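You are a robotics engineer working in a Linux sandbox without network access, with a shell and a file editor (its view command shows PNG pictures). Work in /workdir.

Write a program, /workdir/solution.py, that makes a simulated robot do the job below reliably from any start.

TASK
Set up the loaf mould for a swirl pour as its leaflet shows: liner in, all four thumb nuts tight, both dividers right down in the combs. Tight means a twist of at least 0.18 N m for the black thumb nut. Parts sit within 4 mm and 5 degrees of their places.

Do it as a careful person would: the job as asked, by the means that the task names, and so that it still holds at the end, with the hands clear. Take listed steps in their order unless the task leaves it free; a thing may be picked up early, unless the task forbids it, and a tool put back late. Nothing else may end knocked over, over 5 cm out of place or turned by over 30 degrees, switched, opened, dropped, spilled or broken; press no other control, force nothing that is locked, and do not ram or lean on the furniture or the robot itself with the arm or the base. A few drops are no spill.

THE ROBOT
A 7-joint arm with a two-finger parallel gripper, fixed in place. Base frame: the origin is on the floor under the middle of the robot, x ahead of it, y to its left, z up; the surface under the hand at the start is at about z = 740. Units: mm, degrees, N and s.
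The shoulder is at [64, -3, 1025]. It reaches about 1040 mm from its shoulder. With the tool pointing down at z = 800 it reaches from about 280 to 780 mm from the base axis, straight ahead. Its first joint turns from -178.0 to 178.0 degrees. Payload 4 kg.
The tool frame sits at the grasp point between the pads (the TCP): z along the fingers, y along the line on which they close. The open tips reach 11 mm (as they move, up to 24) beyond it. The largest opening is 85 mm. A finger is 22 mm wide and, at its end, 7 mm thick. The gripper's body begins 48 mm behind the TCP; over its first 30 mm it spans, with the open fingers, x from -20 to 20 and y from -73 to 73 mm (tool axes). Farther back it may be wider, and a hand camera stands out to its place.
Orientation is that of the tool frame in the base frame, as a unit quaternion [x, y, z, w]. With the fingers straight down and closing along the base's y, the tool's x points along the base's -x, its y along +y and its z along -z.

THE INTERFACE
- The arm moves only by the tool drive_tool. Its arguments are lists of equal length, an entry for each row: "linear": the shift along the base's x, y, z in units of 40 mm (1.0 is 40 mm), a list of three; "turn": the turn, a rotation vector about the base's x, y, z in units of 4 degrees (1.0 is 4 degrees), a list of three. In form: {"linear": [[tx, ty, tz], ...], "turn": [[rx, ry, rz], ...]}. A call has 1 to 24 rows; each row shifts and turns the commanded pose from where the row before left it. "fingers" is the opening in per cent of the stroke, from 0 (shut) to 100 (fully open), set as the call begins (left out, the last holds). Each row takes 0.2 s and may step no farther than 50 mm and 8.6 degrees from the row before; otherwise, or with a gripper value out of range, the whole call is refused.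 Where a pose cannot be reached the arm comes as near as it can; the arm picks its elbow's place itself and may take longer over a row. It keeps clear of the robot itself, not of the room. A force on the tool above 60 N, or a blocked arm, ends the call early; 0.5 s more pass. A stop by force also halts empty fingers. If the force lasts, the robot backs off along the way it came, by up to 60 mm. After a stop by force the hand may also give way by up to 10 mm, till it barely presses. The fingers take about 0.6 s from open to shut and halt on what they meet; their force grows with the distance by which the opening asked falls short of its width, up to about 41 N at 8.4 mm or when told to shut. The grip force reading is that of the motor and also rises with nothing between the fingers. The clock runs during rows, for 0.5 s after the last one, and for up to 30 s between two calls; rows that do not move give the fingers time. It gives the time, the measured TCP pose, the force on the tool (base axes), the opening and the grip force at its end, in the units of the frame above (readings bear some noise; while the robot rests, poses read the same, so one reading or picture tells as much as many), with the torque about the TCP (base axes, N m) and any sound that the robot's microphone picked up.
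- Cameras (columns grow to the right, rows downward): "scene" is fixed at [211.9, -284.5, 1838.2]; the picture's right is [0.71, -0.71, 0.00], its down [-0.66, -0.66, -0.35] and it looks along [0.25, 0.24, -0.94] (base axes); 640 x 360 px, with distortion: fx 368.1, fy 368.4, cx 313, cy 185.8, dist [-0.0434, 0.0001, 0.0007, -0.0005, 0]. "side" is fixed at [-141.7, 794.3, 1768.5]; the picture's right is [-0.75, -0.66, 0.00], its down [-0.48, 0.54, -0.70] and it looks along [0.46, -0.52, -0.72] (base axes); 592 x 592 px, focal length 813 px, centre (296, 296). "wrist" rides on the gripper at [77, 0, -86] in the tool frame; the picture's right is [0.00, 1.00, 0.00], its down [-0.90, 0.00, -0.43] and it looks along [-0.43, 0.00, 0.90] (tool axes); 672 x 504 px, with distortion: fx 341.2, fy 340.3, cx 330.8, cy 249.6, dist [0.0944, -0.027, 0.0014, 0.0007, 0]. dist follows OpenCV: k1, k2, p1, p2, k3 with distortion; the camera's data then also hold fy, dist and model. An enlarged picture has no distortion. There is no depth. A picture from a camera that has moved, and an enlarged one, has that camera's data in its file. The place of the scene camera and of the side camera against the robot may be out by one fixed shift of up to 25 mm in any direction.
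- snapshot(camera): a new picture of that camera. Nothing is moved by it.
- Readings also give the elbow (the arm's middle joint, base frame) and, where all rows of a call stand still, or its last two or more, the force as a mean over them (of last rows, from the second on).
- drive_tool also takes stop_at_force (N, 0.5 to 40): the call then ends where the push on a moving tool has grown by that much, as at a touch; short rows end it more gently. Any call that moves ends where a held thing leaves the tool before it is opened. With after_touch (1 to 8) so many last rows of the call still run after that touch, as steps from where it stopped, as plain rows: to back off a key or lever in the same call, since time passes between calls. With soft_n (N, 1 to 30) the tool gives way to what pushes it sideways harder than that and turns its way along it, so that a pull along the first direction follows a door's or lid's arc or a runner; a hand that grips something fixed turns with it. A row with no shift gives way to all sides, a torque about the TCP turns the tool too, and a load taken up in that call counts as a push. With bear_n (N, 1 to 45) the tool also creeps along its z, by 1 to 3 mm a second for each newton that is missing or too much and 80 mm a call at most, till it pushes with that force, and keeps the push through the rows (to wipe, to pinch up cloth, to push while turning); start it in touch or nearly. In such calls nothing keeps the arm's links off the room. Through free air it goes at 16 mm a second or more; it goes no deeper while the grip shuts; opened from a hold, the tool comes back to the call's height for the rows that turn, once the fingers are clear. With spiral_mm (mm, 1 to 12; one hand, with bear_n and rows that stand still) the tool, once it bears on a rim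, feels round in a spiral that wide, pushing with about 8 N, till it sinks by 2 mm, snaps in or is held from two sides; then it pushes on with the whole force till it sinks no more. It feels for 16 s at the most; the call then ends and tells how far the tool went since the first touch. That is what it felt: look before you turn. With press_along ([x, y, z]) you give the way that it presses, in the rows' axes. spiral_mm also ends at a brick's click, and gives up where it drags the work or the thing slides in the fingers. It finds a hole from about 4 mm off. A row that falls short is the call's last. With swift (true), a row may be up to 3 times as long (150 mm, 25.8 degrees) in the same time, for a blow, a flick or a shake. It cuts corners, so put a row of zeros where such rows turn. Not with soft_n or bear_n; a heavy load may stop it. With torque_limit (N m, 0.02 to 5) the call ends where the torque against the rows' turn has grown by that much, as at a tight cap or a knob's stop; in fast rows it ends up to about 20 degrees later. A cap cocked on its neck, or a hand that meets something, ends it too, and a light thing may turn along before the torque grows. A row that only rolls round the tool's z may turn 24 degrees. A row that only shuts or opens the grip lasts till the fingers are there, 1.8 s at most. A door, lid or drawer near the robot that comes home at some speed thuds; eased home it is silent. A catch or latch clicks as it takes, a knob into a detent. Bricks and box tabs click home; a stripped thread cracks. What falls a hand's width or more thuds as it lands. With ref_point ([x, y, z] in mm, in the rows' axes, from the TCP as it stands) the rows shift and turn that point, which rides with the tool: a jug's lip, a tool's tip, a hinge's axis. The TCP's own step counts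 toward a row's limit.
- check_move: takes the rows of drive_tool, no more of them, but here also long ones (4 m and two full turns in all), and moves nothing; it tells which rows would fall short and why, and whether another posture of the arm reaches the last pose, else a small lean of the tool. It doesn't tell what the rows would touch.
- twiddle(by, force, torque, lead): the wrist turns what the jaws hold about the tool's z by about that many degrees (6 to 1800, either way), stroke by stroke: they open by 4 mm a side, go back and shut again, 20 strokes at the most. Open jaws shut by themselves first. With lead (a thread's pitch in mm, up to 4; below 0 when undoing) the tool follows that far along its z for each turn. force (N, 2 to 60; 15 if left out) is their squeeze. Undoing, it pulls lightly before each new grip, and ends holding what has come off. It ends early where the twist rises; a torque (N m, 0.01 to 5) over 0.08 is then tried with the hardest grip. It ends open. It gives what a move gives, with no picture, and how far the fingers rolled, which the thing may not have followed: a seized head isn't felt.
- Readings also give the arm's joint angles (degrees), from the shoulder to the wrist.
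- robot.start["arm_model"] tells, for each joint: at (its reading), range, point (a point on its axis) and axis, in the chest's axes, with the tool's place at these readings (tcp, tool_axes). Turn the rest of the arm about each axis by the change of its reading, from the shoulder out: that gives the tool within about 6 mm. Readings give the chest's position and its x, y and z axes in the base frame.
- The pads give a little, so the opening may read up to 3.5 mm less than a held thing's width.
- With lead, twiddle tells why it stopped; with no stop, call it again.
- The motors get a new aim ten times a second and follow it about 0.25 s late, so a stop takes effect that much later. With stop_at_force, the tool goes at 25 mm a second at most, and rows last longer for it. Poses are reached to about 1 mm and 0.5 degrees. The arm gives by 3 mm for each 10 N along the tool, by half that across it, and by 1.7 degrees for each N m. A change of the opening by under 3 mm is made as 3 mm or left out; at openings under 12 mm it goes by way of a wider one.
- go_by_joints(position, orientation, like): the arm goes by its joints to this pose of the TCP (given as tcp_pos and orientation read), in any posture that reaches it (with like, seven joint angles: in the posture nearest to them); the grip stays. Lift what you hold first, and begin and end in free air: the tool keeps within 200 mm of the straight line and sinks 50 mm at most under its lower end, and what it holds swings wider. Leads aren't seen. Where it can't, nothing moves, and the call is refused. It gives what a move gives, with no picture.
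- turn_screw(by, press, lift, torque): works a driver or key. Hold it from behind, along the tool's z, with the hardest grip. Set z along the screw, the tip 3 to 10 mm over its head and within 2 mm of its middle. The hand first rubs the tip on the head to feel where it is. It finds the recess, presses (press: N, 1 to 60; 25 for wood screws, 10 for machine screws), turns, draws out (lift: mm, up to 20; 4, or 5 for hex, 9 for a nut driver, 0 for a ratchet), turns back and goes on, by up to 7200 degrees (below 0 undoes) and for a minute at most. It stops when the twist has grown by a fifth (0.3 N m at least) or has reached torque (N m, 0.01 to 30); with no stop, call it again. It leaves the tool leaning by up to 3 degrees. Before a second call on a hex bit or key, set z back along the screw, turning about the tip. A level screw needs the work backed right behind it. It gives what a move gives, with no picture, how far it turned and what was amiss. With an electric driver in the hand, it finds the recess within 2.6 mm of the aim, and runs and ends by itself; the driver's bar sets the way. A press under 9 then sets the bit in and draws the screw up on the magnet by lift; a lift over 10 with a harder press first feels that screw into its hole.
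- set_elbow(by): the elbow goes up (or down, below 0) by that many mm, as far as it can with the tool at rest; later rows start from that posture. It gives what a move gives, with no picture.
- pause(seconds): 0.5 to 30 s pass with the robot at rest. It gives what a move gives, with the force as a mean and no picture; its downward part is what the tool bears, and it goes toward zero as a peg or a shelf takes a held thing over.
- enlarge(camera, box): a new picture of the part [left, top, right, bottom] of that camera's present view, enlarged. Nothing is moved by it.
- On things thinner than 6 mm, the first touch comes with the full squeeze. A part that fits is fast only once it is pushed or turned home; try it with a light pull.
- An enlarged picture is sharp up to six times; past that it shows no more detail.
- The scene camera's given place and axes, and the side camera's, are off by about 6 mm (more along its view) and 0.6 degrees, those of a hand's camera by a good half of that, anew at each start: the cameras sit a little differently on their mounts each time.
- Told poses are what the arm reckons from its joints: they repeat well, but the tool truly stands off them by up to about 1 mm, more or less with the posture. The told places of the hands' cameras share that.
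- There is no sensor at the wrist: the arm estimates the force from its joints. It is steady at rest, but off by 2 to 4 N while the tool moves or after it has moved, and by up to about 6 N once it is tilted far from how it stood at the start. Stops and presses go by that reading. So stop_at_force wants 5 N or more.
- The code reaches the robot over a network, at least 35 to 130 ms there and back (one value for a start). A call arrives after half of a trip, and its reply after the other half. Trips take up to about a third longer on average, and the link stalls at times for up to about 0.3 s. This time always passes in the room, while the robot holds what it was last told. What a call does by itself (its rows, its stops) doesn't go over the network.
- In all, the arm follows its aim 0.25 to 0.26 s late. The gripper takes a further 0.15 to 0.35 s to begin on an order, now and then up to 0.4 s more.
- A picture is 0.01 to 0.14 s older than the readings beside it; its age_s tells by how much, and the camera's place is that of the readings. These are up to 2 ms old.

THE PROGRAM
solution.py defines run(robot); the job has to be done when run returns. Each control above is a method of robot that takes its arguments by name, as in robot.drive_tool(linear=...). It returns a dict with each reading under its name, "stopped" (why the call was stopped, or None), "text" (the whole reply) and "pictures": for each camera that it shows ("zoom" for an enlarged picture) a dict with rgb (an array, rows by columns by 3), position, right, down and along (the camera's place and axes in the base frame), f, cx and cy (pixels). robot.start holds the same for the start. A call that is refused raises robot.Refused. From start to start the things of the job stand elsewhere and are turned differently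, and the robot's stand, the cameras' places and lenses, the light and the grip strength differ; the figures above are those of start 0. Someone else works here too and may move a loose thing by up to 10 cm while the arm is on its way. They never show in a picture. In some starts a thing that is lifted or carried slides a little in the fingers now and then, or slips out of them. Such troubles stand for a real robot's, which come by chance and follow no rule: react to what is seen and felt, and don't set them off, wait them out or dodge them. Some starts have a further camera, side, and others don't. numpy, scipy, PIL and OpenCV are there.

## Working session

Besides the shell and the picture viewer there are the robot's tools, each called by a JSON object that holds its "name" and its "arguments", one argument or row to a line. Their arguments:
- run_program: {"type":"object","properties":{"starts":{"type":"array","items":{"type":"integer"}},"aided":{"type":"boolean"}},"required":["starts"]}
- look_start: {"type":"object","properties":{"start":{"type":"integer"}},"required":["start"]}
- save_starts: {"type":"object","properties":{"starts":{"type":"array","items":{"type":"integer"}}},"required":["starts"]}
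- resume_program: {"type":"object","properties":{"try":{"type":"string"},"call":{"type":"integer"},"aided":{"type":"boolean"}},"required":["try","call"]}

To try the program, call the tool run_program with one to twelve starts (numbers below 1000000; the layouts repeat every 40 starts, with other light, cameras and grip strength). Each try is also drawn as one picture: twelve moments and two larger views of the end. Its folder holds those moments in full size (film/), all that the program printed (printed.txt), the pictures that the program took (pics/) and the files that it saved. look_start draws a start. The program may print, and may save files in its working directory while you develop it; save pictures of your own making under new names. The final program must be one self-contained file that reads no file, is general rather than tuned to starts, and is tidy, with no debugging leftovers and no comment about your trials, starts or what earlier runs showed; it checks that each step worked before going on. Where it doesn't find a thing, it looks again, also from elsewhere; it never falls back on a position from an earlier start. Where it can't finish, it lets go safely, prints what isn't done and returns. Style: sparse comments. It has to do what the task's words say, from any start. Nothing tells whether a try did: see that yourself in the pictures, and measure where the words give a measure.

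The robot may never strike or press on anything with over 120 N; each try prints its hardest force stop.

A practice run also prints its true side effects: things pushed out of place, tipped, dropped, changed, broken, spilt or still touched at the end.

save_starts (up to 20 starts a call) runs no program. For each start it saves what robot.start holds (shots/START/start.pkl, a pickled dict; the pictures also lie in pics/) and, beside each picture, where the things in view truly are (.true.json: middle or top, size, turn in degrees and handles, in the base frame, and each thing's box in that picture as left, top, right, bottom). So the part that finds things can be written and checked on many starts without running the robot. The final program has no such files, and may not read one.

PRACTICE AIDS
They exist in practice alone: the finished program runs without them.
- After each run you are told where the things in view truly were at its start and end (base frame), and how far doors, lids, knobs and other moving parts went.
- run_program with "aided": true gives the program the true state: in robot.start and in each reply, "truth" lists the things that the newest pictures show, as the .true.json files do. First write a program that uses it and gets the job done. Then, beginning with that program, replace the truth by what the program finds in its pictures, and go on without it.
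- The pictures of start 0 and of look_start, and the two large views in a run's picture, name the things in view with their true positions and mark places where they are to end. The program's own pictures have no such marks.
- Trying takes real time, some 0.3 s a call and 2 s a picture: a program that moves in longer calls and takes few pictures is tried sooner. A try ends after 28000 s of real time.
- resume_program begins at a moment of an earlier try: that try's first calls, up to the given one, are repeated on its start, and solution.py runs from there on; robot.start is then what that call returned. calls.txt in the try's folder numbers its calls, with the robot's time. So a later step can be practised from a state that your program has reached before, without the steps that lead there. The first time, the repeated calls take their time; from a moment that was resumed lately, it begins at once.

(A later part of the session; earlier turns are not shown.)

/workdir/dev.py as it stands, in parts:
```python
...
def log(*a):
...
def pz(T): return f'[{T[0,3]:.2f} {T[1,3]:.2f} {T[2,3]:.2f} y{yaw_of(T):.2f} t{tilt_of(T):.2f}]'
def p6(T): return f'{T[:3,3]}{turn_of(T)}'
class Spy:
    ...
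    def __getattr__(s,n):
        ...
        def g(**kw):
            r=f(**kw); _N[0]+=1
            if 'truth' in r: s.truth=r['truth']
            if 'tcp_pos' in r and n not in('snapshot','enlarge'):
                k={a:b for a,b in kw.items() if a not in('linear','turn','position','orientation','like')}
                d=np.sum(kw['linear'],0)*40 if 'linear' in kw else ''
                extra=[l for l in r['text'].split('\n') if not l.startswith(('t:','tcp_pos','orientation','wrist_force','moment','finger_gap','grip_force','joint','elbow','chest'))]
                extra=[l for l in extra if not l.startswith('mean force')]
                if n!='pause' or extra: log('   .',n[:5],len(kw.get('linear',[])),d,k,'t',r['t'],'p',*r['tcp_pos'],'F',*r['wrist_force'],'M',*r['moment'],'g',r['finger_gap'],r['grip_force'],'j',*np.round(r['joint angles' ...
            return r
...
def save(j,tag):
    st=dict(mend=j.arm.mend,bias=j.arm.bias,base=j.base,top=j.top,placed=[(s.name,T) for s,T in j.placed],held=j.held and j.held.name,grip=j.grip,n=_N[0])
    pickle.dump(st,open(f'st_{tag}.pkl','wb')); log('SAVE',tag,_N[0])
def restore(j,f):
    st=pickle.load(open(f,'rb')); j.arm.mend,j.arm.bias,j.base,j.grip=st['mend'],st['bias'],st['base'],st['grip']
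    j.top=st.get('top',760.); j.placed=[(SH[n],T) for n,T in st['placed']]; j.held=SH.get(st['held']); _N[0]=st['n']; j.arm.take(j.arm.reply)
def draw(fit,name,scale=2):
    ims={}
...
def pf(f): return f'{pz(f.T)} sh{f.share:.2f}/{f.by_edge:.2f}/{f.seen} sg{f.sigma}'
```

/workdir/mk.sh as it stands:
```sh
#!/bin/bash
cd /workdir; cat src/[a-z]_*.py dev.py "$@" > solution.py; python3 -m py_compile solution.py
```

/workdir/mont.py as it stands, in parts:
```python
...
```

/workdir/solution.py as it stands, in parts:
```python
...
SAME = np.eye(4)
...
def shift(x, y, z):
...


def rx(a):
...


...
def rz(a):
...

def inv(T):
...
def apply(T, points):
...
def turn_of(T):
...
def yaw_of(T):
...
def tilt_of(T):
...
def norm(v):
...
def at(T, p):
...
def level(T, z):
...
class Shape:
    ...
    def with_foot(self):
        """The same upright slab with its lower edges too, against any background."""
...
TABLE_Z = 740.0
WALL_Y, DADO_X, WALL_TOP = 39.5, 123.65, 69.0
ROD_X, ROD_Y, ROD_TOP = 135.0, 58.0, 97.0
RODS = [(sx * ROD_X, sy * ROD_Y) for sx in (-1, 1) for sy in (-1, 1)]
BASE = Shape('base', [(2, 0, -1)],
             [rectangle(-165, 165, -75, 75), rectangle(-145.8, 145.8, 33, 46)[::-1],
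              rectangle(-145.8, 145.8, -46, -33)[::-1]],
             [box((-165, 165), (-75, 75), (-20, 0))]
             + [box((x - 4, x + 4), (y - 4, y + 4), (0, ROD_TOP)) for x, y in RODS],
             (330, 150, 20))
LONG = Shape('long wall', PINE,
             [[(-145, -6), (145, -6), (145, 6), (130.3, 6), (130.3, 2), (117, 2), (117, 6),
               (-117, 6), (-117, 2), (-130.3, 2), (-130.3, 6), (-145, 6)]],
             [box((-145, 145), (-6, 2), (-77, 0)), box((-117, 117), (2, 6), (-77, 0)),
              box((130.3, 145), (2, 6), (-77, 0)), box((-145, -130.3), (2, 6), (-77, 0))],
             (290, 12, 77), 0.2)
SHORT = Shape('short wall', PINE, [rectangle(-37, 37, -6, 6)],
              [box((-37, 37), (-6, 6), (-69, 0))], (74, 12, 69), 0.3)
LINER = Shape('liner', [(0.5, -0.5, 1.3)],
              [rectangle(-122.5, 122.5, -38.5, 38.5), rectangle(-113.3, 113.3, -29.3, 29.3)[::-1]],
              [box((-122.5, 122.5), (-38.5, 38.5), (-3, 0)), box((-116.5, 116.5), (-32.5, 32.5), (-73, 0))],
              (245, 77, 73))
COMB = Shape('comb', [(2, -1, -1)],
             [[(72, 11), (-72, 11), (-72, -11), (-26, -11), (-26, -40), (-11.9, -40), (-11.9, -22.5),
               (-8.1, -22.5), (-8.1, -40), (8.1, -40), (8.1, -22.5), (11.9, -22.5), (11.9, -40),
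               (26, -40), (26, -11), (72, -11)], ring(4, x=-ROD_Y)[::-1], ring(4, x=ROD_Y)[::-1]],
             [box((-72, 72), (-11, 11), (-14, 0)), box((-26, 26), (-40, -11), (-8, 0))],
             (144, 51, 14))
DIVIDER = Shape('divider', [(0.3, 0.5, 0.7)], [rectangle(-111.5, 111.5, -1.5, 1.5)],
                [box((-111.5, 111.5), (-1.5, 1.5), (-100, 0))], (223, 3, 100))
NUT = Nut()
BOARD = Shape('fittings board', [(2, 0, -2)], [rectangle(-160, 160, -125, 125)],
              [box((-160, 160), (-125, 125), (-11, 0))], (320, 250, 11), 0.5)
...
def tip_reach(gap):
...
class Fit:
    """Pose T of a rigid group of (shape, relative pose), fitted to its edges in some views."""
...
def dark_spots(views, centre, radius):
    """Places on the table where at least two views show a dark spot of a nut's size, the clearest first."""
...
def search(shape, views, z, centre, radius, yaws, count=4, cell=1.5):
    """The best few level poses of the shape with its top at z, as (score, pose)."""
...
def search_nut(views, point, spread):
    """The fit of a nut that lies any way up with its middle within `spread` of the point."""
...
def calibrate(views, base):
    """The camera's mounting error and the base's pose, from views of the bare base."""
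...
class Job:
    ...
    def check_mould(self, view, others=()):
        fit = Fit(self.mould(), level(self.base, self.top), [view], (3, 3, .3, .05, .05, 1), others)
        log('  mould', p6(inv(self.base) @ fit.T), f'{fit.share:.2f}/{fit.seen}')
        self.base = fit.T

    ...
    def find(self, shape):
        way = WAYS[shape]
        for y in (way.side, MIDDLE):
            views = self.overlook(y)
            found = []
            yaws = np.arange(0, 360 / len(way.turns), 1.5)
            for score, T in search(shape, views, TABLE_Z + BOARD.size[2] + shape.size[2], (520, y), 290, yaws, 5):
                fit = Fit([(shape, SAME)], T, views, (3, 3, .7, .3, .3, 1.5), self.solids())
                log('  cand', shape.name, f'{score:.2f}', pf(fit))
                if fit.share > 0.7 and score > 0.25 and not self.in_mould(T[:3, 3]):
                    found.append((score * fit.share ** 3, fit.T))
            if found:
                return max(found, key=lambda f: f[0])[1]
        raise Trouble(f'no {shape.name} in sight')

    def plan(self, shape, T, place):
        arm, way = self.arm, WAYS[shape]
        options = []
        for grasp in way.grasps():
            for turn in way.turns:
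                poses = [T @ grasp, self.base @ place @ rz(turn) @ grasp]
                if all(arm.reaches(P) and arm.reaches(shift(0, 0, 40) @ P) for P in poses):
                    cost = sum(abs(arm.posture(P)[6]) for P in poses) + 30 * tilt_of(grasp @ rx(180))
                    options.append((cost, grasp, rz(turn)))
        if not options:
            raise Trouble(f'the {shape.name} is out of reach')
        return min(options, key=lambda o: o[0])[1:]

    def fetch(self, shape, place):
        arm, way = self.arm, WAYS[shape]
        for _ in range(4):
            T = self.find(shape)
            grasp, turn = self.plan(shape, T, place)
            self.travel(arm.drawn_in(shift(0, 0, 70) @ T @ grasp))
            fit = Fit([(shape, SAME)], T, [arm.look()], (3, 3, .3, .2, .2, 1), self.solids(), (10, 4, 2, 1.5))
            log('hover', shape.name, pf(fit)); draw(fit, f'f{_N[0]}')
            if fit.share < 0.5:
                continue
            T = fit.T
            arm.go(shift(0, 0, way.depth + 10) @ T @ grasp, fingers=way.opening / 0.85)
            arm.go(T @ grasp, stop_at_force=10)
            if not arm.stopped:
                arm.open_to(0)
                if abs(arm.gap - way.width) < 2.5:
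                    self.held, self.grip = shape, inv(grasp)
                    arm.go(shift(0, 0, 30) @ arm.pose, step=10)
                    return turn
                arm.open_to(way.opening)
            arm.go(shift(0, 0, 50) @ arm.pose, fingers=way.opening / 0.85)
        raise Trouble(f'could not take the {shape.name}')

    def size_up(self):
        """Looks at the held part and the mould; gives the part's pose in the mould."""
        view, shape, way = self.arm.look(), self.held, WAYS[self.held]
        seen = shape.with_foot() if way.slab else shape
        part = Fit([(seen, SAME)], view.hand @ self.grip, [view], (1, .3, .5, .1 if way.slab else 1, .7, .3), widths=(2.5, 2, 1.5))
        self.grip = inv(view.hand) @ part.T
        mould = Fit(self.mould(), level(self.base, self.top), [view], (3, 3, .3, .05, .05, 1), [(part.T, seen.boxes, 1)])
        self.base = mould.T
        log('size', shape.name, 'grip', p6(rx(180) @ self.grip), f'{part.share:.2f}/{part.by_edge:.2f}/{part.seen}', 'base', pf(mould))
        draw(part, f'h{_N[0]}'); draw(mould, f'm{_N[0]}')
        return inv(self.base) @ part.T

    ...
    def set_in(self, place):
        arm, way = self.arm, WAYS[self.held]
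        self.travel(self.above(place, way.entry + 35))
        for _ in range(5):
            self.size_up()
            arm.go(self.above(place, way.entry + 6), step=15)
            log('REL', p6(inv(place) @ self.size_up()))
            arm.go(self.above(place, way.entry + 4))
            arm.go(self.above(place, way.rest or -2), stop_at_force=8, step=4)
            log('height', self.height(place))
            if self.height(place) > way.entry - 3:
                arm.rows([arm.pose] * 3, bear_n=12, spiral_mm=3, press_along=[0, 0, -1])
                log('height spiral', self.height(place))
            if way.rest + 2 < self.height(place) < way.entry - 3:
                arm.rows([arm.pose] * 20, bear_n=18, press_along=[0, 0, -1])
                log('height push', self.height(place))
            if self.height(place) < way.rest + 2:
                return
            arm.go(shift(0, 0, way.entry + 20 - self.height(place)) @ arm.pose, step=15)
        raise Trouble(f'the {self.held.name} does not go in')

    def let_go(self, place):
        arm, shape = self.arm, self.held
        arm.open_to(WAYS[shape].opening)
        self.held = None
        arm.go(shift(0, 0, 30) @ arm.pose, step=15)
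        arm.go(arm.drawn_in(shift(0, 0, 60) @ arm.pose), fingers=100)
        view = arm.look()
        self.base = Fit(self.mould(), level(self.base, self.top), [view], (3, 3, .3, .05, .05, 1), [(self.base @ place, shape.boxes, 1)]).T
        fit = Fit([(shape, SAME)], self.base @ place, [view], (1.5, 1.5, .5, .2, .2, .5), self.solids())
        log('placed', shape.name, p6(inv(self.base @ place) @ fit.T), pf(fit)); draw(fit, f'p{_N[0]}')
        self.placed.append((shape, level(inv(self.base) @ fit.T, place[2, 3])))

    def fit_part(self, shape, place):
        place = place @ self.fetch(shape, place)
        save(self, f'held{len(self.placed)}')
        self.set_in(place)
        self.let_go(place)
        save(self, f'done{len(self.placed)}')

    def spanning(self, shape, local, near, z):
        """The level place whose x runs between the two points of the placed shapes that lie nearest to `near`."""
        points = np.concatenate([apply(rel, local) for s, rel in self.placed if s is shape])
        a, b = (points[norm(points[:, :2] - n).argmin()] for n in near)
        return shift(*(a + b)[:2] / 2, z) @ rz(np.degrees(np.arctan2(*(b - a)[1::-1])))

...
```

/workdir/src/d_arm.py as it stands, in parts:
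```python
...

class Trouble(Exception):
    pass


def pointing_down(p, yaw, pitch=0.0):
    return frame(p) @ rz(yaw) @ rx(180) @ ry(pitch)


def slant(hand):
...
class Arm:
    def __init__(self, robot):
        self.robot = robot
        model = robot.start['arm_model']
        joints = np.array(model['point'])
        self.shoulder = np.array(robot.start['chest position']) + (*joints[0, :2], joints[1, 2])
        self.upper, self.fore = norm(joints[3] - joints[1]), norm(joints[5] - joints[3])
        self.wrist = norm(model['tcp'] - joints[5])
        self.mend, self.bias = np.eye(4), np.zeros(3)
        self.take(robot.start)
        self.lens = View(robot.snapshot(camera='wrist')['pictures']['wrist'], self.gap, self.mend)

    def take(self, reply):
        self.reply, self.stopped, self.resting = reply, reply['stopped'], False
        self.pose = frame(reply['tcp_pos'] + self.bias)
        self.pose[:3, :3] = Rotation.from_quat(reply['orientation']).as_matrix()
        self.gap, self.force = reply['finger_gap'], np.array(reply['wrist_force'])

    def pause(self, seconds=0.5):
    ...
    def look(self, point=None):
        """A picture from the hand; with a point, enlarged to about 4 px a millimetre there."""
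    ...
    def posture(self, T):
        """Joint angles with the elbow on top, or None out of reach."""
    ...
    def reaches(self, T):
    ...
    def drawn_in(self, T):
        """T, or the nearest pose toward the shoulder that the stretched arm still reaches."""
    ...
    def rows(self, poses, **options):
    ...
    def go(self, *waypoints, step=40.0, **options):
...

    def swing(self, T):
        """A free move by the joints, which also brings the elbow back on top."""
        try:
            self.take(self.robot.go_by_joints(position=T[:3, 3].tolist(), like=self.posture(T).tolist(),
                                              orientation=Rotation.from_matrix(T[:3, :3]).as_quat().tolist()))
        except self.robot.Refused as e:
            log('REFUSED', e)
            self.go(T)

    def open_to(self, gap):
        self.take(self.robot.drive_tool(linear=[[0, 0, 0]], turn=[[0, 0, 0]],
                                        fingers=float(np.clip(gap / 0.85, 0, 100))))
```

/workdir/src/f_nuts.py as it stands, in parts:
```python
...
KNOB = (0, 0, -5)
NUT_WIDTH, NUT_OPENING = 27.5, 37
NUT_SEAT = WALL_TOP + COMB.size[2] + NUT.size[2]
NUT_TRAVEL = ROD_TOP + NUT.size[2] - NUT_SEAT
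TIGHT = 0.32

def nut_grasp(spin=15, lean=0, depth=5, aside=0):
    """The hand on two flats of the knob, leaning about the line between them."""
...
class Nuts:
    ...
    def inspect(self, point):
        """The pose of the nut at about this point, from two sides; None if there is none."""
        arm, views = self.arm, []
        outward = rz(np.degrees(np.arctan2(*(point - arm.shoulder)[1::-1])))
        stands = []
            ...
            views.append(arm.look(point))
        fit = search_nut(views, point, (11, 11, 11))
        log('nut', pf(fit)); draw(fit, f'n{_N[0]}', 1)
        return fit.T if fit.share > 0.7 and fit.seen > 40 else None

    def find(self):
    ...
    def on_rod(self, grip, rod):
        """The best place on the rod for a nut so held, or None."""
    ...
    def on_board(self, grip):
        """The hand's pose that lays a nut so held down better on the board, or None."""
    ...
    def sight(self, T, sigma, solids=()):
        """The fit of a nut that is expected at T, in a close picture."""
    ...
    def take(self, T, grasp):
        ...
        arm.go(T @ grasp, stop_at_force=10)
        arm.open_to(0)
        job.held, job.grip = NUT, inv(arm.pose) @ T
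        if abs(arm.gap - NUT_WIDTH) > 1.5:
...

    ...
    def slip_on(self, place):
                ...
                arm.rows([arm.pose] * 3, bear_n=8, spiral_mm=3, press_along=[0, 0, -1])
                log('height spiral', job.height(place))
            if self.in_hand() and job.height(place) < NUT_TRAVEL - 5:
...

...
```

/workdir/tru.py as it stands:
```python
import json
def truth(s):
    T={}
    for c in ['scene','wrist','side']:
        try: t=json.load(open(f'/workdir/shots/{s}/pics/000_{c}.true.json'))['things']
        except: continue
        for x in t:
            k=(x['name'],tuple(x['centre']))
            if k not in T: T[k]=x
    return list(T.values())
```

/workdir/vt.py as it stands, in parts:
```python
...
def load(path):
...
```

```bash
cd /workdir && mkdir -p old3 && cp src/*.py dev.py old3/ && python3 - <<'EOF'
import re
s=open('src/d_arm.py').read()
s=s.replace('''class Trouble(Exception):
    pass
''','''class Trouble(Exception):
    """A step cannot be done."""


class Slipped(Exception):
    """The held part has left the fingers."""
''')
s=s.replace('''        self.mend, self.bias = np.eye(4), np.zeros(3)
''','''        self.mend, self.bias, self.least_gap = np.eye(4), np.zeros(3), 0
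''')
s=s.replace('''        self.gap, self.force = reply['finger_gap'], np.array(reply['wrist_force'])
''','''        self.gap = reply['finger_gap']
        if self.least_gap and (self.gap < self.least_gap or 'left the tool' in (self.stopped or '')):
            self.least_gap = 0
            raise Slipped
''')
a=s.index('    def swing(self, T):')
s=s[:a]+'''    def swing(self, T):
        """A free move by the joints, which also brings the elbow back on top."""
        for P in (T, self.drawn_in(shift(0, 0, 80) @ T)):
            try:
                return self.take(self.robot.go_by_joints(
                    position=P[:3, 3].tolist(), orientation=Rotation.from_matrix(P[:3, :3]).as_quat().tolist(),
                    like=self.posture(P).tolist()))
            except self.robot.Refused as e:
                log('REFUSED', e)
                continue
        self.go(T)

    def rise(self, by):
        self.go(self.drawn_in(shift(0, 0, by) @ self.pose), step=15)

    def bear(self, force, rows, **options):
        self.rows([self.pose] * rows, bear_n=force, press_along=[0, 0, -1], **options)

    def open_to(self, gap):
        self.least_gap = 0
        self.rows([self.pose], fingers=float(np.clip(gap / 0.85, 0, 100)))

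    def shut_on(self, width):
        """Shuts the fingers; True if a thing of this width is between them."""
        self.open_to(0)
        if abs(self.gap - width) < min(2.5, 0.6 * width):
            self.least_gap = max(width - 5, 0.35 * width)
        return self.least_gap > 0
'''
open('src/d_arm.py','w').write(s)
EOF
cat > src/e_job.py <<'EOF'

# ---------------------------------------------------------------- the mould

CLEAR_Z = 885.0
LEFT, MIDDLE, RIGHT = 260, -60, -390
ON_TABLE = (3, 3, .3, .05, .05, 1)


class Way:
    """How a kind of part is taken and set in; heights are over its seat."""

    def __init__(self, side, point, width, depth, opening, entry, engaged, drop=0, slab=False, pitches=(0,), turns=(0, 180)):
        self.side, self.point, self.width, self.depth, self.opening = side, point, width, depth, opening
        self.entry, self.engaged, self.drop = entry, engaged, drop
        self.slab, self.pitches, self.turns = slab, pitches, turns

    def grasps(self):
        for pitch in self.pitches:
            lean = np.radians(abs(pitch))
            height = tip_reach(self.width) * np.cos(lean) + 11 * np.sin(lean) - self.depth
            for flip in (0, 180):
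                yield shift(0, self.point[1], 0) @ rz(flip) @ pointing_down((self.point[0], 0, height), 0, pitch)


WAYS = {LONG: Way(LEFT, (45, 0), 12, 20, 24, entry=8, engaged=5.5, slab=True, turns=(0,)),
        SHORT: Way(LEFT, (0, 0), 12, 20, 24, entry=69, engaged=62, slab=True),
        LINER: Way(RIGHT, (30, 33.9), 9.2, 11, 24, entry=69, engaged=62, drop=9),
        COMB: Way(RIGHT, (0, -14.5), 51, 11, 66, entry=28, engaged=2, turns=(0,),
                  pitches=(0, -10, 10, -20, 20, -30, 30, 40, 48)),
        DIVIDER: Way(LEFT, (45, 0), 3, 15, 16, entry=80, engaged=70, slab=True)}


class Job:
    def __init__(self, robot):
        self.arm = Arm(robot)
        self.base, self.top, self.placed = None, TABLE_Z + 20, []
        self.held, self.grip, self.source = None, SAME, None
        self.vacant = None

    def mould(self):
        return [(BASE, SAME)] + self.placed

    def solids(self):
        return [(self.base @ rel, shape.boxes, 0.0) for shape, rel in self.mould()]

    def in_mould(self, point):
        return (abs(apply(inv(self.base), point)[:2]) < (165, 75)).all()

    def travel(self, T):
        """Up, across and down; with small things or none in the hand, across by the joints."""
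        arm = self.arm
        askew = abs(arm.reply['joint angles'][2]) > 15 and self.held in (None, NUT)
        if askew or norm((T - arm.pose)[:2, 3]) > 15 or norm(turn_of(T @ inv(arm.pose))) > 20:
            z = CLEAR_Z + (75 if self.held in (None, NUT) else max(self.held.size[2], 25))
            z += 40 * (max(slant(arm.pose), slant(T)) > 34)
            up, over = [arm.drawn_in(at(P, (*P[:2, 3], max(P[2, 3], z)))) for P in (arm.pose, T)]
            if self.held not in (None, NUT):
                return arm.go(up, over, T)
            if norm((up - arm.pose)[:3, 3]) > 5:
                arm.go(up)
            arm.swing(over)
        if norm((T - arm.pose)[:3, 3]) > 2 or norm(turn_of(T @ inv(arm.pose))) > 2:
            arm.go(T)

    def overlook(self, y, count=2):
        views = []
        for x, aside, pitch in ((560, 30, 22), (380, -30, 18), (420, 30, 0), (490, -50, 24))[:count]:
            self.travel(self.arm.drawn_in(pointing_down((x, y + aside, 1090), 0, pitch)))
            views.append(self.arm.look())
        return views

    def survey(self):
        """Finds the bare base and calibrates the hand camera on it."""
        arm = self.arm
        for x, aside in ((440, 0), (400, 80), (480, -80)):
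            self.travel(pointing_down((x, MIDDLE + aside, 1150), 0, 25.5))
            views = [arm.look()]
            _, base = search(BASE, views, self.top, (500, MIDDLE), 250, np.arange(0, 180, 1.5), 1)[0]
            fit = Fit([(BASE, SAME)], base, views, (5, 5, 5, .3, .3, 2))
            log('base', pf(fit))
            if fit.share < 0.4:
                continue
            for y, z, yaw, pitch in ((70, 200, 90, 0), (0, 150, 90, 30), (110, 200, 0, 0), (-110, 200, 0, 0),
                                     (0, 150, -90, 30), (-70, 200, -90, 0)):
                self.travel(arm.drawn_in(pointing_down(fit.T[:3, 3] + (0, y, z), yaw, pitch)))
                views.append(arm.look())
            mend, base, share = calibrate(views, fit.T)
            log('cal', p6(mend), pz(base), share)
            if share > 0.75:
                arm.mend, self.base, self.top = mend, base, base[2, 3]
                return
        raise Trouble('the base is not in sight')

    def check_mould(self, views, others=()):
        """Takes the mould's pose afresh; False if it is not about where it was."""
        for widths in ((6, 3, 2, 1.5), (20, 12, 6, 3, 2, 1.5)):
            fit = Fit(self.mould(), level(self.base, self.top), views, ON_TABLE, others, widths)
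            log('  mould', p6(inv(self.base) @ fit.T), f'{fit.share:.2f}/{fit.seen}')
            draw(fit, f'm{_N[0]}')
            if fit.share > 0.4:
                self.base = fit.T
                return True
        return False

    def find_mould(self):
        for count in (2, 4):
            views = self.overlook(self.base[1, 3], count)
            yaws = yaw_of(self.base) + np.arange(-60, 60, 1.5)
            known = self.base
            for _, self.base in search(BASE, views, self.top, known[:2, 3], 160, yaws, 2):
                if self.check_mould(views):
                    return
            self.base = known
        raise Trouble('the mould is not in sight')

    def find(self, shape):
        """The pose of a loose part; of those that show about equally well, the nearest."""
        way = WAYS[shape]
        for y, count in ((way.side, 2), (MIDDLE, 2), (way.side, 4), (LEFT + RIGHT - way.side, 2)):
            views, found = self.overlook(y, count), []
            yaws = np.arange(0, 360 / len(way.turns), 1.5)
            for ground in (BOARD.size[2], 0):
                for score, T in search(shape, views, self.top - 20 + ground + shape.size[2], (520, y), 290, yaws, 5):
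                    fit = Fit([(shape, SAME)], T, views, (3, 3, .7, .3, .3, 1.5), self.solids())
                    log('  cand', shape.name, ground, f'{score:.2f}', pf(fit))
                    if fit.share > 0.7 and score > 0.25 and not self.in_mould(T[:3, 3]):
                        found.append((score * fit.share ** 3, fit.T))
                if found:
                    good = [T for worth, T in found if worth > 0.7 * max(f[0] for f in found)]
                    return min(good, key=lambda T: norm(T[:3, 3] - self.arm.shoulder))
        raise Trouble(f'no {shape.name} in sight')

    def plan(self, shape, T, goal, turns):
        """The grasp, and the part's turn at its goal, that suit the arm best; None if there is none."""
        arm, options = self.arm, []
        for grasp in WAYS[shape].grasps():
            for turn in turns:
                poses = [T @ grasp, goal @ rz(turn) @ grasp]
                if all(arm.reaches(P) and arm.reaches(shift(0, 0, 40) @ P) for P in poses):
                    cost = sum(abs(arm.posture(P)[6]) for P in poses) + 30 * tilt_of(grasp @ rx(180))
                    options.append((cost, grasp, rz(turn)))
        return min(options, key=lambda o: o[0])[1:] if options else None

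    def take(self, shape, T, grasp):
        arm, way = self.arm, WAYS[shape]
        self.travel(arm.drawn_in(shift(0, 0, 70) @ T @ grasp))
        fit = Fit([(shape, SAME)], T, [arm.look()], (3, 3, .3, .2, .2, 1), self.solids(), (10, 4, 2, 1.5))
        log('hover', shape.name, pf(fit))
        draw(fit, f'f{_N[0]}')
        if fit.share < 0.5:
            return False
        arm.go(shift(0, 0, way.depth + 10) @ fit.T @ grasp, fingers=way.opening / 0.85)
        arm.go(fit.T @ grasp, stop_at_force=10)
        if not arm.stopped and arm.shut_on(way.width):
            self.held, self.grip, self.source = shape, inv(grasp), arm.pose
            if shape is LINER and self.vacant is None:
                self.vacant = level(fit.T, fit.T[2, 3] - shape.size[2])
            arm.rise(30)
            return True
        self.let_go(way.opening)
        return False

    def let_go(self, opening):
        self.arm.open_to(opening)
        self.held = None
        self.arm.go(self.arm.pose @ shift(0, 0, -30), step=12)

    def lay_down(self, hand, opening):
        self.travel(shift(0, 0, 25) @ hand)
        self.arm.go(hand, stop_at_force=10, step=4)
        self.let_go(opening)

    def fetch(self, shape, place, T=None):
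        """Takes the part, by way of the liner's vacant spot if it lies too far; gives its place as it is held."""
        way = WAYS[shape]
        for _ in range(6):
            T = self.find(shape) if T is None else T
            direct = self.plan(shape, T, self.base @ place, way.turns)
            if direct:
                if self.take(shape, T, direct[0]):
                    return place @ direct[1]
            else:
                spot = None if self.vacant is None else self.vacant @ shift(0, 0, shape.size[2])
                nearer = spot is not None and self.plan(shape, T, spot, (0, 180))
                if not nearer:
                    raise Trouble(f'the {shape.name} is out of reach')
                if self.take(shape, T, nearer[0]):
                    self.lay_down(spot @ nearer[1] @ nearer[0], way.opening)
            T = None
        raise Trouble(f'could not take the {shape.name}')

    def size_up(self):
        """Looks how the part sits in the fingers and where the mould is; False if the mould has been moved."""
        view, slab = self.arm.look(), WAYS[self.held].slab
        shape = self.held.with_foot() if slab else self.held
        sigma = (1, .3, .5, .1, .1, .3) if slab else (1, .3, .5, 1, .7, .3)
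        part = Fit([(shape, SAME)], view.hand @ self.grip, [view], sigma, widths=(2.5, 2, 1.5))
        self.grip = inv(view.hand) @ part.T
        log('size', shape.name, 'grip', p6(rx(180) @ self.grip), f'{part.share:.2f}/{part.by_edge:.2f}/{part.seen}', held_truth(self, part.T))
        draw(part, f'h{_N[0]}')
        return self.check_mould([view], [(part.T, shape.boxes, 1)])

    def above(self, place, height):
        return self.base @ shift(0, 0, height) @ place @ inv(self.grip)

    def height(self, place):
        return (inv(self.base) @ self.arm.pose @ self.grip)[2, 3] - place[2, 3]

    def set_in(self, place):
        arm, way = self.arm, WAYS[self.held]
        over_rods = ROD_TOP + 15 + self.held.size[2] - place[2, 3]
        for _ in range(6):
            self.travel(self.above(place, max(way.entry + 35, over_rods)))
            if not self.size_up():
                self.find_mould()
                continue
            arm.go(self.above(place, way.entry + 6), stop_at_force=12)
            if not self.size_up():
                continue
            log('REL', p6(inv(self.base @ place) @ arm.pose @ self.grip))
            arm.go(self.above(place, way.entry + 4))
            arm.go(self.above(place, way.drop or -2), stop_at_force=8, step=4)
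            log('height', self.height(place))
            before = np.inf
            while way.engaged < self.height(place) < before - 2:
                before = self.height(place)
                arm.bear(12, 3, spiral_mm=3 if before > way.entry - 3 else 2)
                log('height spiral', self.height(place))
            if self.height(place) < way.engaged:
                if self.height(place) > way.drop + 2:
                    arm.bear(18, 20)
                    log('height push', self.height(place))
                return
        raise Trouble(f'the {self.held.name} does not go in')

    def examine(self, shape, place):
        """The fit of a part that is about in its place, seen from two sides."""
        arm, views = self.arm, []
        stand = at(arm.pose, (*arm.pose[:2, 3], self.top + place[2, 3] + 100))
        for side in (-65, 65):
            arm.go(arm.drawn_in(at(stand, (*arm.pose[:2, 3], stand[2, 3]))), arm.drawn_in(stand @ shift(0, side, 0)), fingers=100)
            views.append(arm.look())
        if not self.check_mould(views, [(self.base @ place, shape.boxes, 1)]):
            return None
        fits = [Fit([(shape, SAME)], self.base @ shift(0, 0, z) @ place, views, (1.5, 1.5, 2, .7, .7, .5), self.solids())
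                for z in (0, 5, 10, 20)]
        fit = max(fits, key=lambda f: round(f.share * 5))
        log('placed', shape.name, p6(inv(self.base @ place) @ fit.T), pf(fit), held_truth(self, fit.T, shape))
        draw(fit, f'p{_N[0]}')
        return fit if fit.share > 0.5 else None

    def fit_part(self, shape, place):
        way, T = WAYS[shape], None
        for _ in range(4):
            try:
                place = self.fetch(shape, place, T)
                save(self, f'held{len(self.placed)}')
                self.set_in(place)
            except Slipped:
                log('SLIPPED', shape.name)
                self.held, T = None, None
                self.arm.pause(2)
                continue
            self.let_go(way.opening)
            fit = self.examine(shape, place)
            T = fit and fit.T
            if fit and norm(apply(T, shape.points) - apply(self.base @ place, shape.points)).max() < 3:
                self.placed.append((shape, level(inv(self.base) @ T, place[2, 3])))
                save(self, f'done{len(self.placed)}')
                return
        raise Trouble(f'the {shape.name} does not stay in its place')

    def spanning(self, shape, local, near, z):
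        """The level place whose x runs between the two points of the placed shapes that lie nearest to `near`."""
        points = np.concatenate([apply(rel, local) for s, rel in self.placed if s is shape])
        a, b = (points[norm(points[:, :2] - n).argmin()] for n in near)
        return shift(*(a + b)[:2] / 2, z) @ rz(np.degrees(np.arctan2(*(b - a)[1::-1])))

    def long_wall(self, side):
        self.fit_part(LONG, shift(0, side * WALL_Y, WALL_TOP) @ rz(90 + 90 * side))

    def short_wall(self, end):
        self.fit_part(SHORT, self.spanning(LONG, [(-DADO_X, 2, 0), (DADO_X, 2, 0)],
                                           [(end * DADO_X, -WALL_Y), (end * DADO_X, WALL_Y)], WALL_TOP))

    def liner(self):
        self.fit_part(LINER, shift(0, 0, LINER.size[2]))

    def comb(self, end):
        self.fit_part(COMB, shift(end * (ROD_X + 0.2), 0, WALL_TOP + COMB.size[2]) @ rz(-90 * end))

    def divider(self, side):
        self.fit_part(DIVIDER, self.spanning(COMB, [(-10, -28, 0), (10, -28, 0)],
                                             [(-107, 10 * side), (107, 10 * side)], 3 + DIVIDER.size[2]))
EOF
python3 - <<'EOF'
s=open('/workdir/src/f_nuts.py').read()
s=s.replace('''        fit = search_nut(views, point, (11, 11, 11))
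        log('nut', pf(fit)); draw(fit, f'n{_N[0]}', 1)
        return fit.T if fit.share > 0.7 and fit.seen > 40 else None
''','''        for middle in [point] + dark_spots(views, point[:2], 70)[:1]:
            fit = search_nut(views, middle, (11, 11, 11))
            log('nut', middle, pf(fit))
            draw(fit, f'n{_N[0]}', 1)
            if fit.share > 0.7 and fit.seen > 40:
                return fit.T
        return None
''')
a=s.index('        arm.open_to(0)\n        job.held, job.grip = NUT')
s=s[:a]+'''        if not arm.shut_on(NUT_WIDTH - 0.5):
            job.let_go(NUT_OPENING)
            return False
        job.held, job.grip, job.source = NUT, inv(arm.pose) @ T, arm.pose
        arm.rise(30)
        self.in_hand()
        return True

    def in_hand(self):
        """Measures how the nut sits in the fingers."""
        job, arm = self.job, self.arm
        fit = self.sight(arm.pose @ job.grip, (2, 2, 2, 3, 3, 8))
        log('held', p6(inv(arm.pose @ job.grip) @ fit.T), pf(fit), held_truth(job, fit.T))
        if fit.share > 0.6:
            job.grip = inv(arm.pose) @ fit.T

    def turn_over(self):
        job = self.job
        hand = self.on_board(job.grip)
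        if hand is None:
            raise Trouble('no room to turn a thumb nut over')
        log('lay', f'slant {slant(hand):.0f} tilt {tilt_of(hand @ job.grip):.0f}', self.arm.posture(hand))
        job.lay_down(hand, NUT_OPENING)
        self.spots.insert(0, np.r_[apply(hand @ job.grip, KNOB)[:2], TABLE_Z + 19])

    def slip_on(self, place):
        """Slips the held nut over its rod, down to where the thread begins."""
        job, arm = self.job, self.arm
        for _ in range(5):
            job.travel(job.above(place, NUT_TRAVEL + 15))
            self.in_hand()
            if not job.check_mould([arm.look()]):
                job.find_mould()
                continue
            arm.go(job.above(place, NUT_TRAVEL + 5), stop_at_force=10)
            self.in_hand()
            job.check_mould([arm.look()])
            log('REL', p6(inv(job.base @ place) @ arm.pose @ job.grip))
            arm.go(job.above(place, NUT_TRAVEL + 3))
            arm.go(job.above(place, 3), stop_at_force=6, step=2)
            log('height', job.height(place))
            if job.height(place) > NUT_TRAVEL - 5:
                arm.bear(8, 3, spiral_mm=3)
                log('height spiral', job.height(place))
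            self.in_hand()
            if job.height(place) < NUT_TRAVEL - 5:
                return job.let_go(NUT_OPENING)
        raise Trouble('a thumb nut does not go over its rod')

    def put_on(self, rod):
        for _ in range(9):
            try:
                T = self.find()
                if self.take(T, self.plan(T, rod)):
                    place = self.on_rod(self.job.grip, rod)
                    if place is not None:
                        return self.slip_on(place)
                    self.turn_over()
            except Slipped:
                log('SLIPPED nut')
                self.job.held, self.spots = None, []
                self.arm.pause(2)
        raise Trouble('could not put a thumb nut on')

    def measure(self, rod, height):
        """The pose in the mould of the nut on this rod, expected at this height over its seat; None if it is not there."""
        job, arm = self.job, self.arm
        for _ in range(2):
            seat = job.base @ self.seat(rod)
            outward = np.degrees(np.arctan2(*(seat[:3, 3] - arm.shoulder)[1::-1]))
            T = shift(*seat[:2, 3], seat[2, 3] + height) @ rz(outward + 30)
            job.travel(T @ nut_grasp() @ shift(0, 0, -30))
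            if job.check_mould([arm.look()]):
                break
            job.find_mould()
        seat = job.base @ self.seat(rod)
        fit = self.sight(at(T, seat[:3, 3] + (0, 0, height)), (.3, .3, 2, 1, 1, 8))
        log('on rod', rod, (fit.T - seat)[:3, 3], pf(fit))
        return level(inv(job.base) @ fit.T, NUT_SEAT + (fit.T - seat)[2, 3]) if fit.share > 0.6 else None

    def turn(self, nut, degrees, torque):
        """Turns the nut down; gives how far the fingers rolled and whether the torque was reached."""
        arm, rolled, reached = self.arm, 0, False
        if not 0 < arm.gap - NUT_OPENING + 2 < 8:
            arm.open_to(NUT_OPENING)
        arm.go(self.job.base @ nut @ nut_grasp(depth=6.5), stop_at_force=12)
        for _ in range(6):
            reply = arm.robot.twiddle(by=float(np.clip(degrees - rolled, 6, 1800)), force=15, torque=torque, lead=1.0)
            arm.take(reply)
            rolled, reached = rolled + reply['fingers rolled'], 'torque' in (reply['stopped'] or '')
            log('turned', f'{degrees:.0f}', torque, reply['fingers rolled'], reply['strokes'], reply['stopped'])
            if reached or rolled > degrees - 30:
                break
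        arm.rise(30)
        return rolled, reached

    def run_down(self, rod):
        for _ in range(3):
            self.put_on(rod)
            nut = self.measure(rod, NUT_TRAVEL - 7.5)
            if nut is not None:
                return self.turn(nut, 360 * (nut[2, 3] - NUT_SEAT - 0.6), SNUG)
        raise Trouble('a thumb nut does not stay on its rod')

    def tighten(self, rod, torque):
        """Turns the nut until it resists with this torque; gives how far it turned."""
        nut = self.measure(rod, 0.5)
        if nut is None:
            raise Trouble('a thumb nut is not down on its comb')
        rolled, reached = self.turn(nut, 1800, torque)
        if not reached:
            raise Trouble('a thumb nut does not get tight')
        return rolled

    def clamp(self, end):
        """Runs both nuts of a comb down before tightening either, since one alone would tip the comb."""
        job = self.job
        rods = [rod for rod in RODS if rod[0] * end > 0]
        for rod in rods:
            self.run_down(rod)
        save(job, f'down{end}')
        self.tighten(rods[1], SNUG)
        for k in range(6):
            if self.tighten(rods[k % 2], TIGHT) < 40 and k > 1:
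                break
        for rod in rods:
            nut = self.measure(rod, 0)
            if nut is None or nut[2, 3] > NUT_SEAT + 2:
                raise Trouble('a thumb nut is not down on its comb')
            job.placed.append((NUT, nut))
        index = next(k for k, (shape, rel) in enumerate(job.placed) if shape is COMB and rel[0, 3] * end > 0)
        _, place = job.placed.pop(index)
        job.travel(self.arm.drawn_in(at(self.arm.pose, apply(job.base @ place, (0, -15, 100)))))
        fit = job.examine(COMB, place)
        job.placed.insert(index, (COMB, level(inv(job.base) @ fit.T, place[2, 3]) if fit else place))
        save(job, f'done{len(job.placed)}')
'''
s=s.replace("TIGHT = 0.32","SNUG, TIGHT = 0.1, 0.32")
open('/workdir/src/f_nuts.py','w').write(s)
EOF
cat > src/g_run.py <<'EOF'


# ---------------------------------------------------------------- the leaflet's steps

def run(robot):
    robot = Spy(robot)
    job = Job(robot)
    nuts = Nuts(job)
    steps = [('finding the base', job.survey),
             ('first long wall', lambda: job.long_wall(-1)), ('second long wall', lambda: job.long_wall(1)),
             ('first short wall', lambda: job.short_wall(-1)), ('second short wall', lambda: job.short_wall(1)),
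             ('liner', job.liner),
             ('first comb', lambda: job.comb(-1)), ('second comb', lambda: job.comb(1)),
             ('first two thumb nuts', lambda: nuts.clamp(-1)), ('last two thumb nuts', lambda: nuts.clamp(1)),
             ('first divider', lambda: job.divider(-1)), ('second divider', lambda: job.divider(1))]
    resume(job, steps)
    try:
        while steps:
            steps[0][1]()
            steps.pop(0)
        print('The mould is set up.')
    except (Trouble, robot.Refused) as trouble:
        log('TROUBLE', trouble)
        print(f'Stopped: {trouble}. Not done: {", ".join(name for name, _ in steps)}.')
    try:
        if job.held:
            job.lay_down(job.source, job.arm.gap + 12)
    except Slipped:
        print('The part in the hand slipped out.')
    job.arm.rise(max(1000 - job.arm.pose[2, 3], 0))
EOF
python3 - <<'EOF'
s=open('/workdir/dev.py').read()
s+='''
NAMES={'long wall':'long mould','short wall':'short mould','liner':'liner','comb':'comb','divider':'divider','thumb nut':'nut'}
def held_truth(j,T,shape=None):
    shape=shape or j.held; tr=j.arm.robot.truth
    if not tr: return ''
    th=tr['things'] if isinstance(tr,dict) else tr
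    c=apply(T,(0,-14.5 if shape.name=='comb' else 0,-shape.size[2]/2))
    th=[x for x in th if NAMES[shape.name] in x['name']]
    if not th: return 'TRUTH none'
    x=min(th,key=lambda x:norm(np.array(x['centre'])-c))
    return f"TRUTH {np.round(T[:3,:3].T@(np.array(x['centre'])-c),1)} tilt {x['tilt']}/{tilt_of(T):.1f}"
def resume(j,steps):
    if os.path.exists('/workdir/resume.pkl'):
        restore(j,'/workdir/resume.pkl'); n=len(j.placed)
        del steps[:{9:9,11:10,12:11}.get(n,n+1)]
'''
s=s.replace("grip=j.grip,n=_N[0])","grip=j.grip,n=_N[0],vacant=j.vacant,source=j.source)").replace("j.top=st.get('top',760.);","j.top=st.get('top',760.); j.vacant=st.get('vacant'); j.source=st.get('source');")
open('/workdir/dev.py','w').write(s)
EOF
./mk.sh; python3 -m pyflakes solution.py 2>/dev/null | head; sed -n '/def take/,/def in_hand/p' src/f_nuts.py; cat t6.py
```

```text
    def take(self, T, grasp):
        job, arm = self.job, self.arm
        job.travel(T @ grasp @ shift(0, 0, -30))
        arm.open_to(NUT_OPENING + 12)
        fit = self.sight(T, (2, 2, 1, 1, 1, 5))
        log('hover', p6(inv(T) @ fit.T), pf(fit))
        if fit.share < 0.6:
            return False
        T = frame((fit.T - T)[:3, 3] * (1, 1, 0)) @ T
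        arm.go(T @ grasp @ shift(0, 0, -15), fingers=NUT_OPENING / 0.85)
        arm.go(T @ grasp, stop_at_force=10)
        if not arm.shut_on(NUT_WIDTH - 0.5):
            job.let_go(NUT_OPENING)
            return False
        job.held, job.grip, job.source = NUT, inv(arm.pose) @ T, arm.pose
        arm.rise(30)
        self.in_hand()
        return True

    def in_hand(self):
exec(open('ld.py').read())
from tru import truth
class R:
    start=pickle.load(open('shots/0/start.pkl','rb'))
    def snapshot(s,camera): return s.start
for s in range(40):
    j=Job(R()); T=truth(s); b=[t for t in T if 'base' in t['name']][0]; j.base=shift(*b['centre'][:2],760)@rz(b['yaw'])
    out=[]
    for t in T:
        if 'comb' in t['name']:
            P=shift(*t['centre'][:2],765)@rz(t['yaw']+90)@shift(0,14.5,0)
            r=[]
            for end in (-1,1):
                try: g,_=j.plan(COMB,P,shift(end*ROD_X,0,83)@rz(-90*end)); r.append(round(slant(g)))
                except Trouble: r.append('X')
            if r!=[0,0]: out.append((t['centre'][:2],t['yaw'],r))
    if out: print(s,out)
```

```bash
cd /workdir && cat > t6.py <<'EOF'
exec(open('ld.py').read())
from tru import truth
class R:
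    start=pickle.load(open('shots/0/start.pkl','rb'))
    def snapshot(s,camera): return s.start
for s in range(40):
    j=Job(R()); T=truth(s); b=[t for t in T if 'base' in t['name']][0]; j.base=shift(*b['centre'][:2],760)@rz(b['yaw'])
    l=[t for t in T if 'liner' in t['name']][0]; spot=shift(*l['centre'][:2],765)@rz(l['yaw']+90)
    out=[]
    for t in T:
        if 'comb' in t['name']:
            P=shift(*t['centre'][:2],765)@rz(t['yaw']+90)@shift(0,14.5,0)
            r=[]
            for end in (-1,1):
                g=j.plan(COMB,P,j.base@shift(end*ROD_X,0,83)@rz(-90*end),(0,))
                if g: r.append(round(slant(g[0])))
                else:
                    g=j.plan(COMB,P,spot,(0,180)); r.append(('via',g and round(slant(g[0]))))
            if r!=[0,0]: out.append((t['centre'][:2],t['yaw'],r))
    if out: print(s,out)
EOF
python3 t6.py; nproc
```

```text
5 [([635.0, -473.0], -90.0, [10, 10])]
6 [([632.0, -485.0], 88.0, [10, 10])]
9 [([635.0, -430.0], -87.0, [10, 10])]
15 [([647.0, -476.0], -93.0, [10, 10])]
17 [([616.0, -480.0], -91.0, [10, 10])]
22 [([675.0, -542.0], 179.0, [('via', 40), ('via', 40)])]
23 [([590.0, -524.0], -93.0, [10, 10])]
24 [([641.0, -422.0], -92.0, [10, 10])]
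25 [([604.0, -461.0], -91.0, [10, 10])]
27 [([662.0, -407.0], -96.0, [10, 10])]
28 [([569.0, -532.0], -87.0, [10, 10])]
32 [([685.0, -373.0], -90.0, [10, 10])]
34 [([607.0, -492.0], -91.0, [10, 10])]
38 [([695.0, -430.0], -94.0, [20, 20])]
2
```

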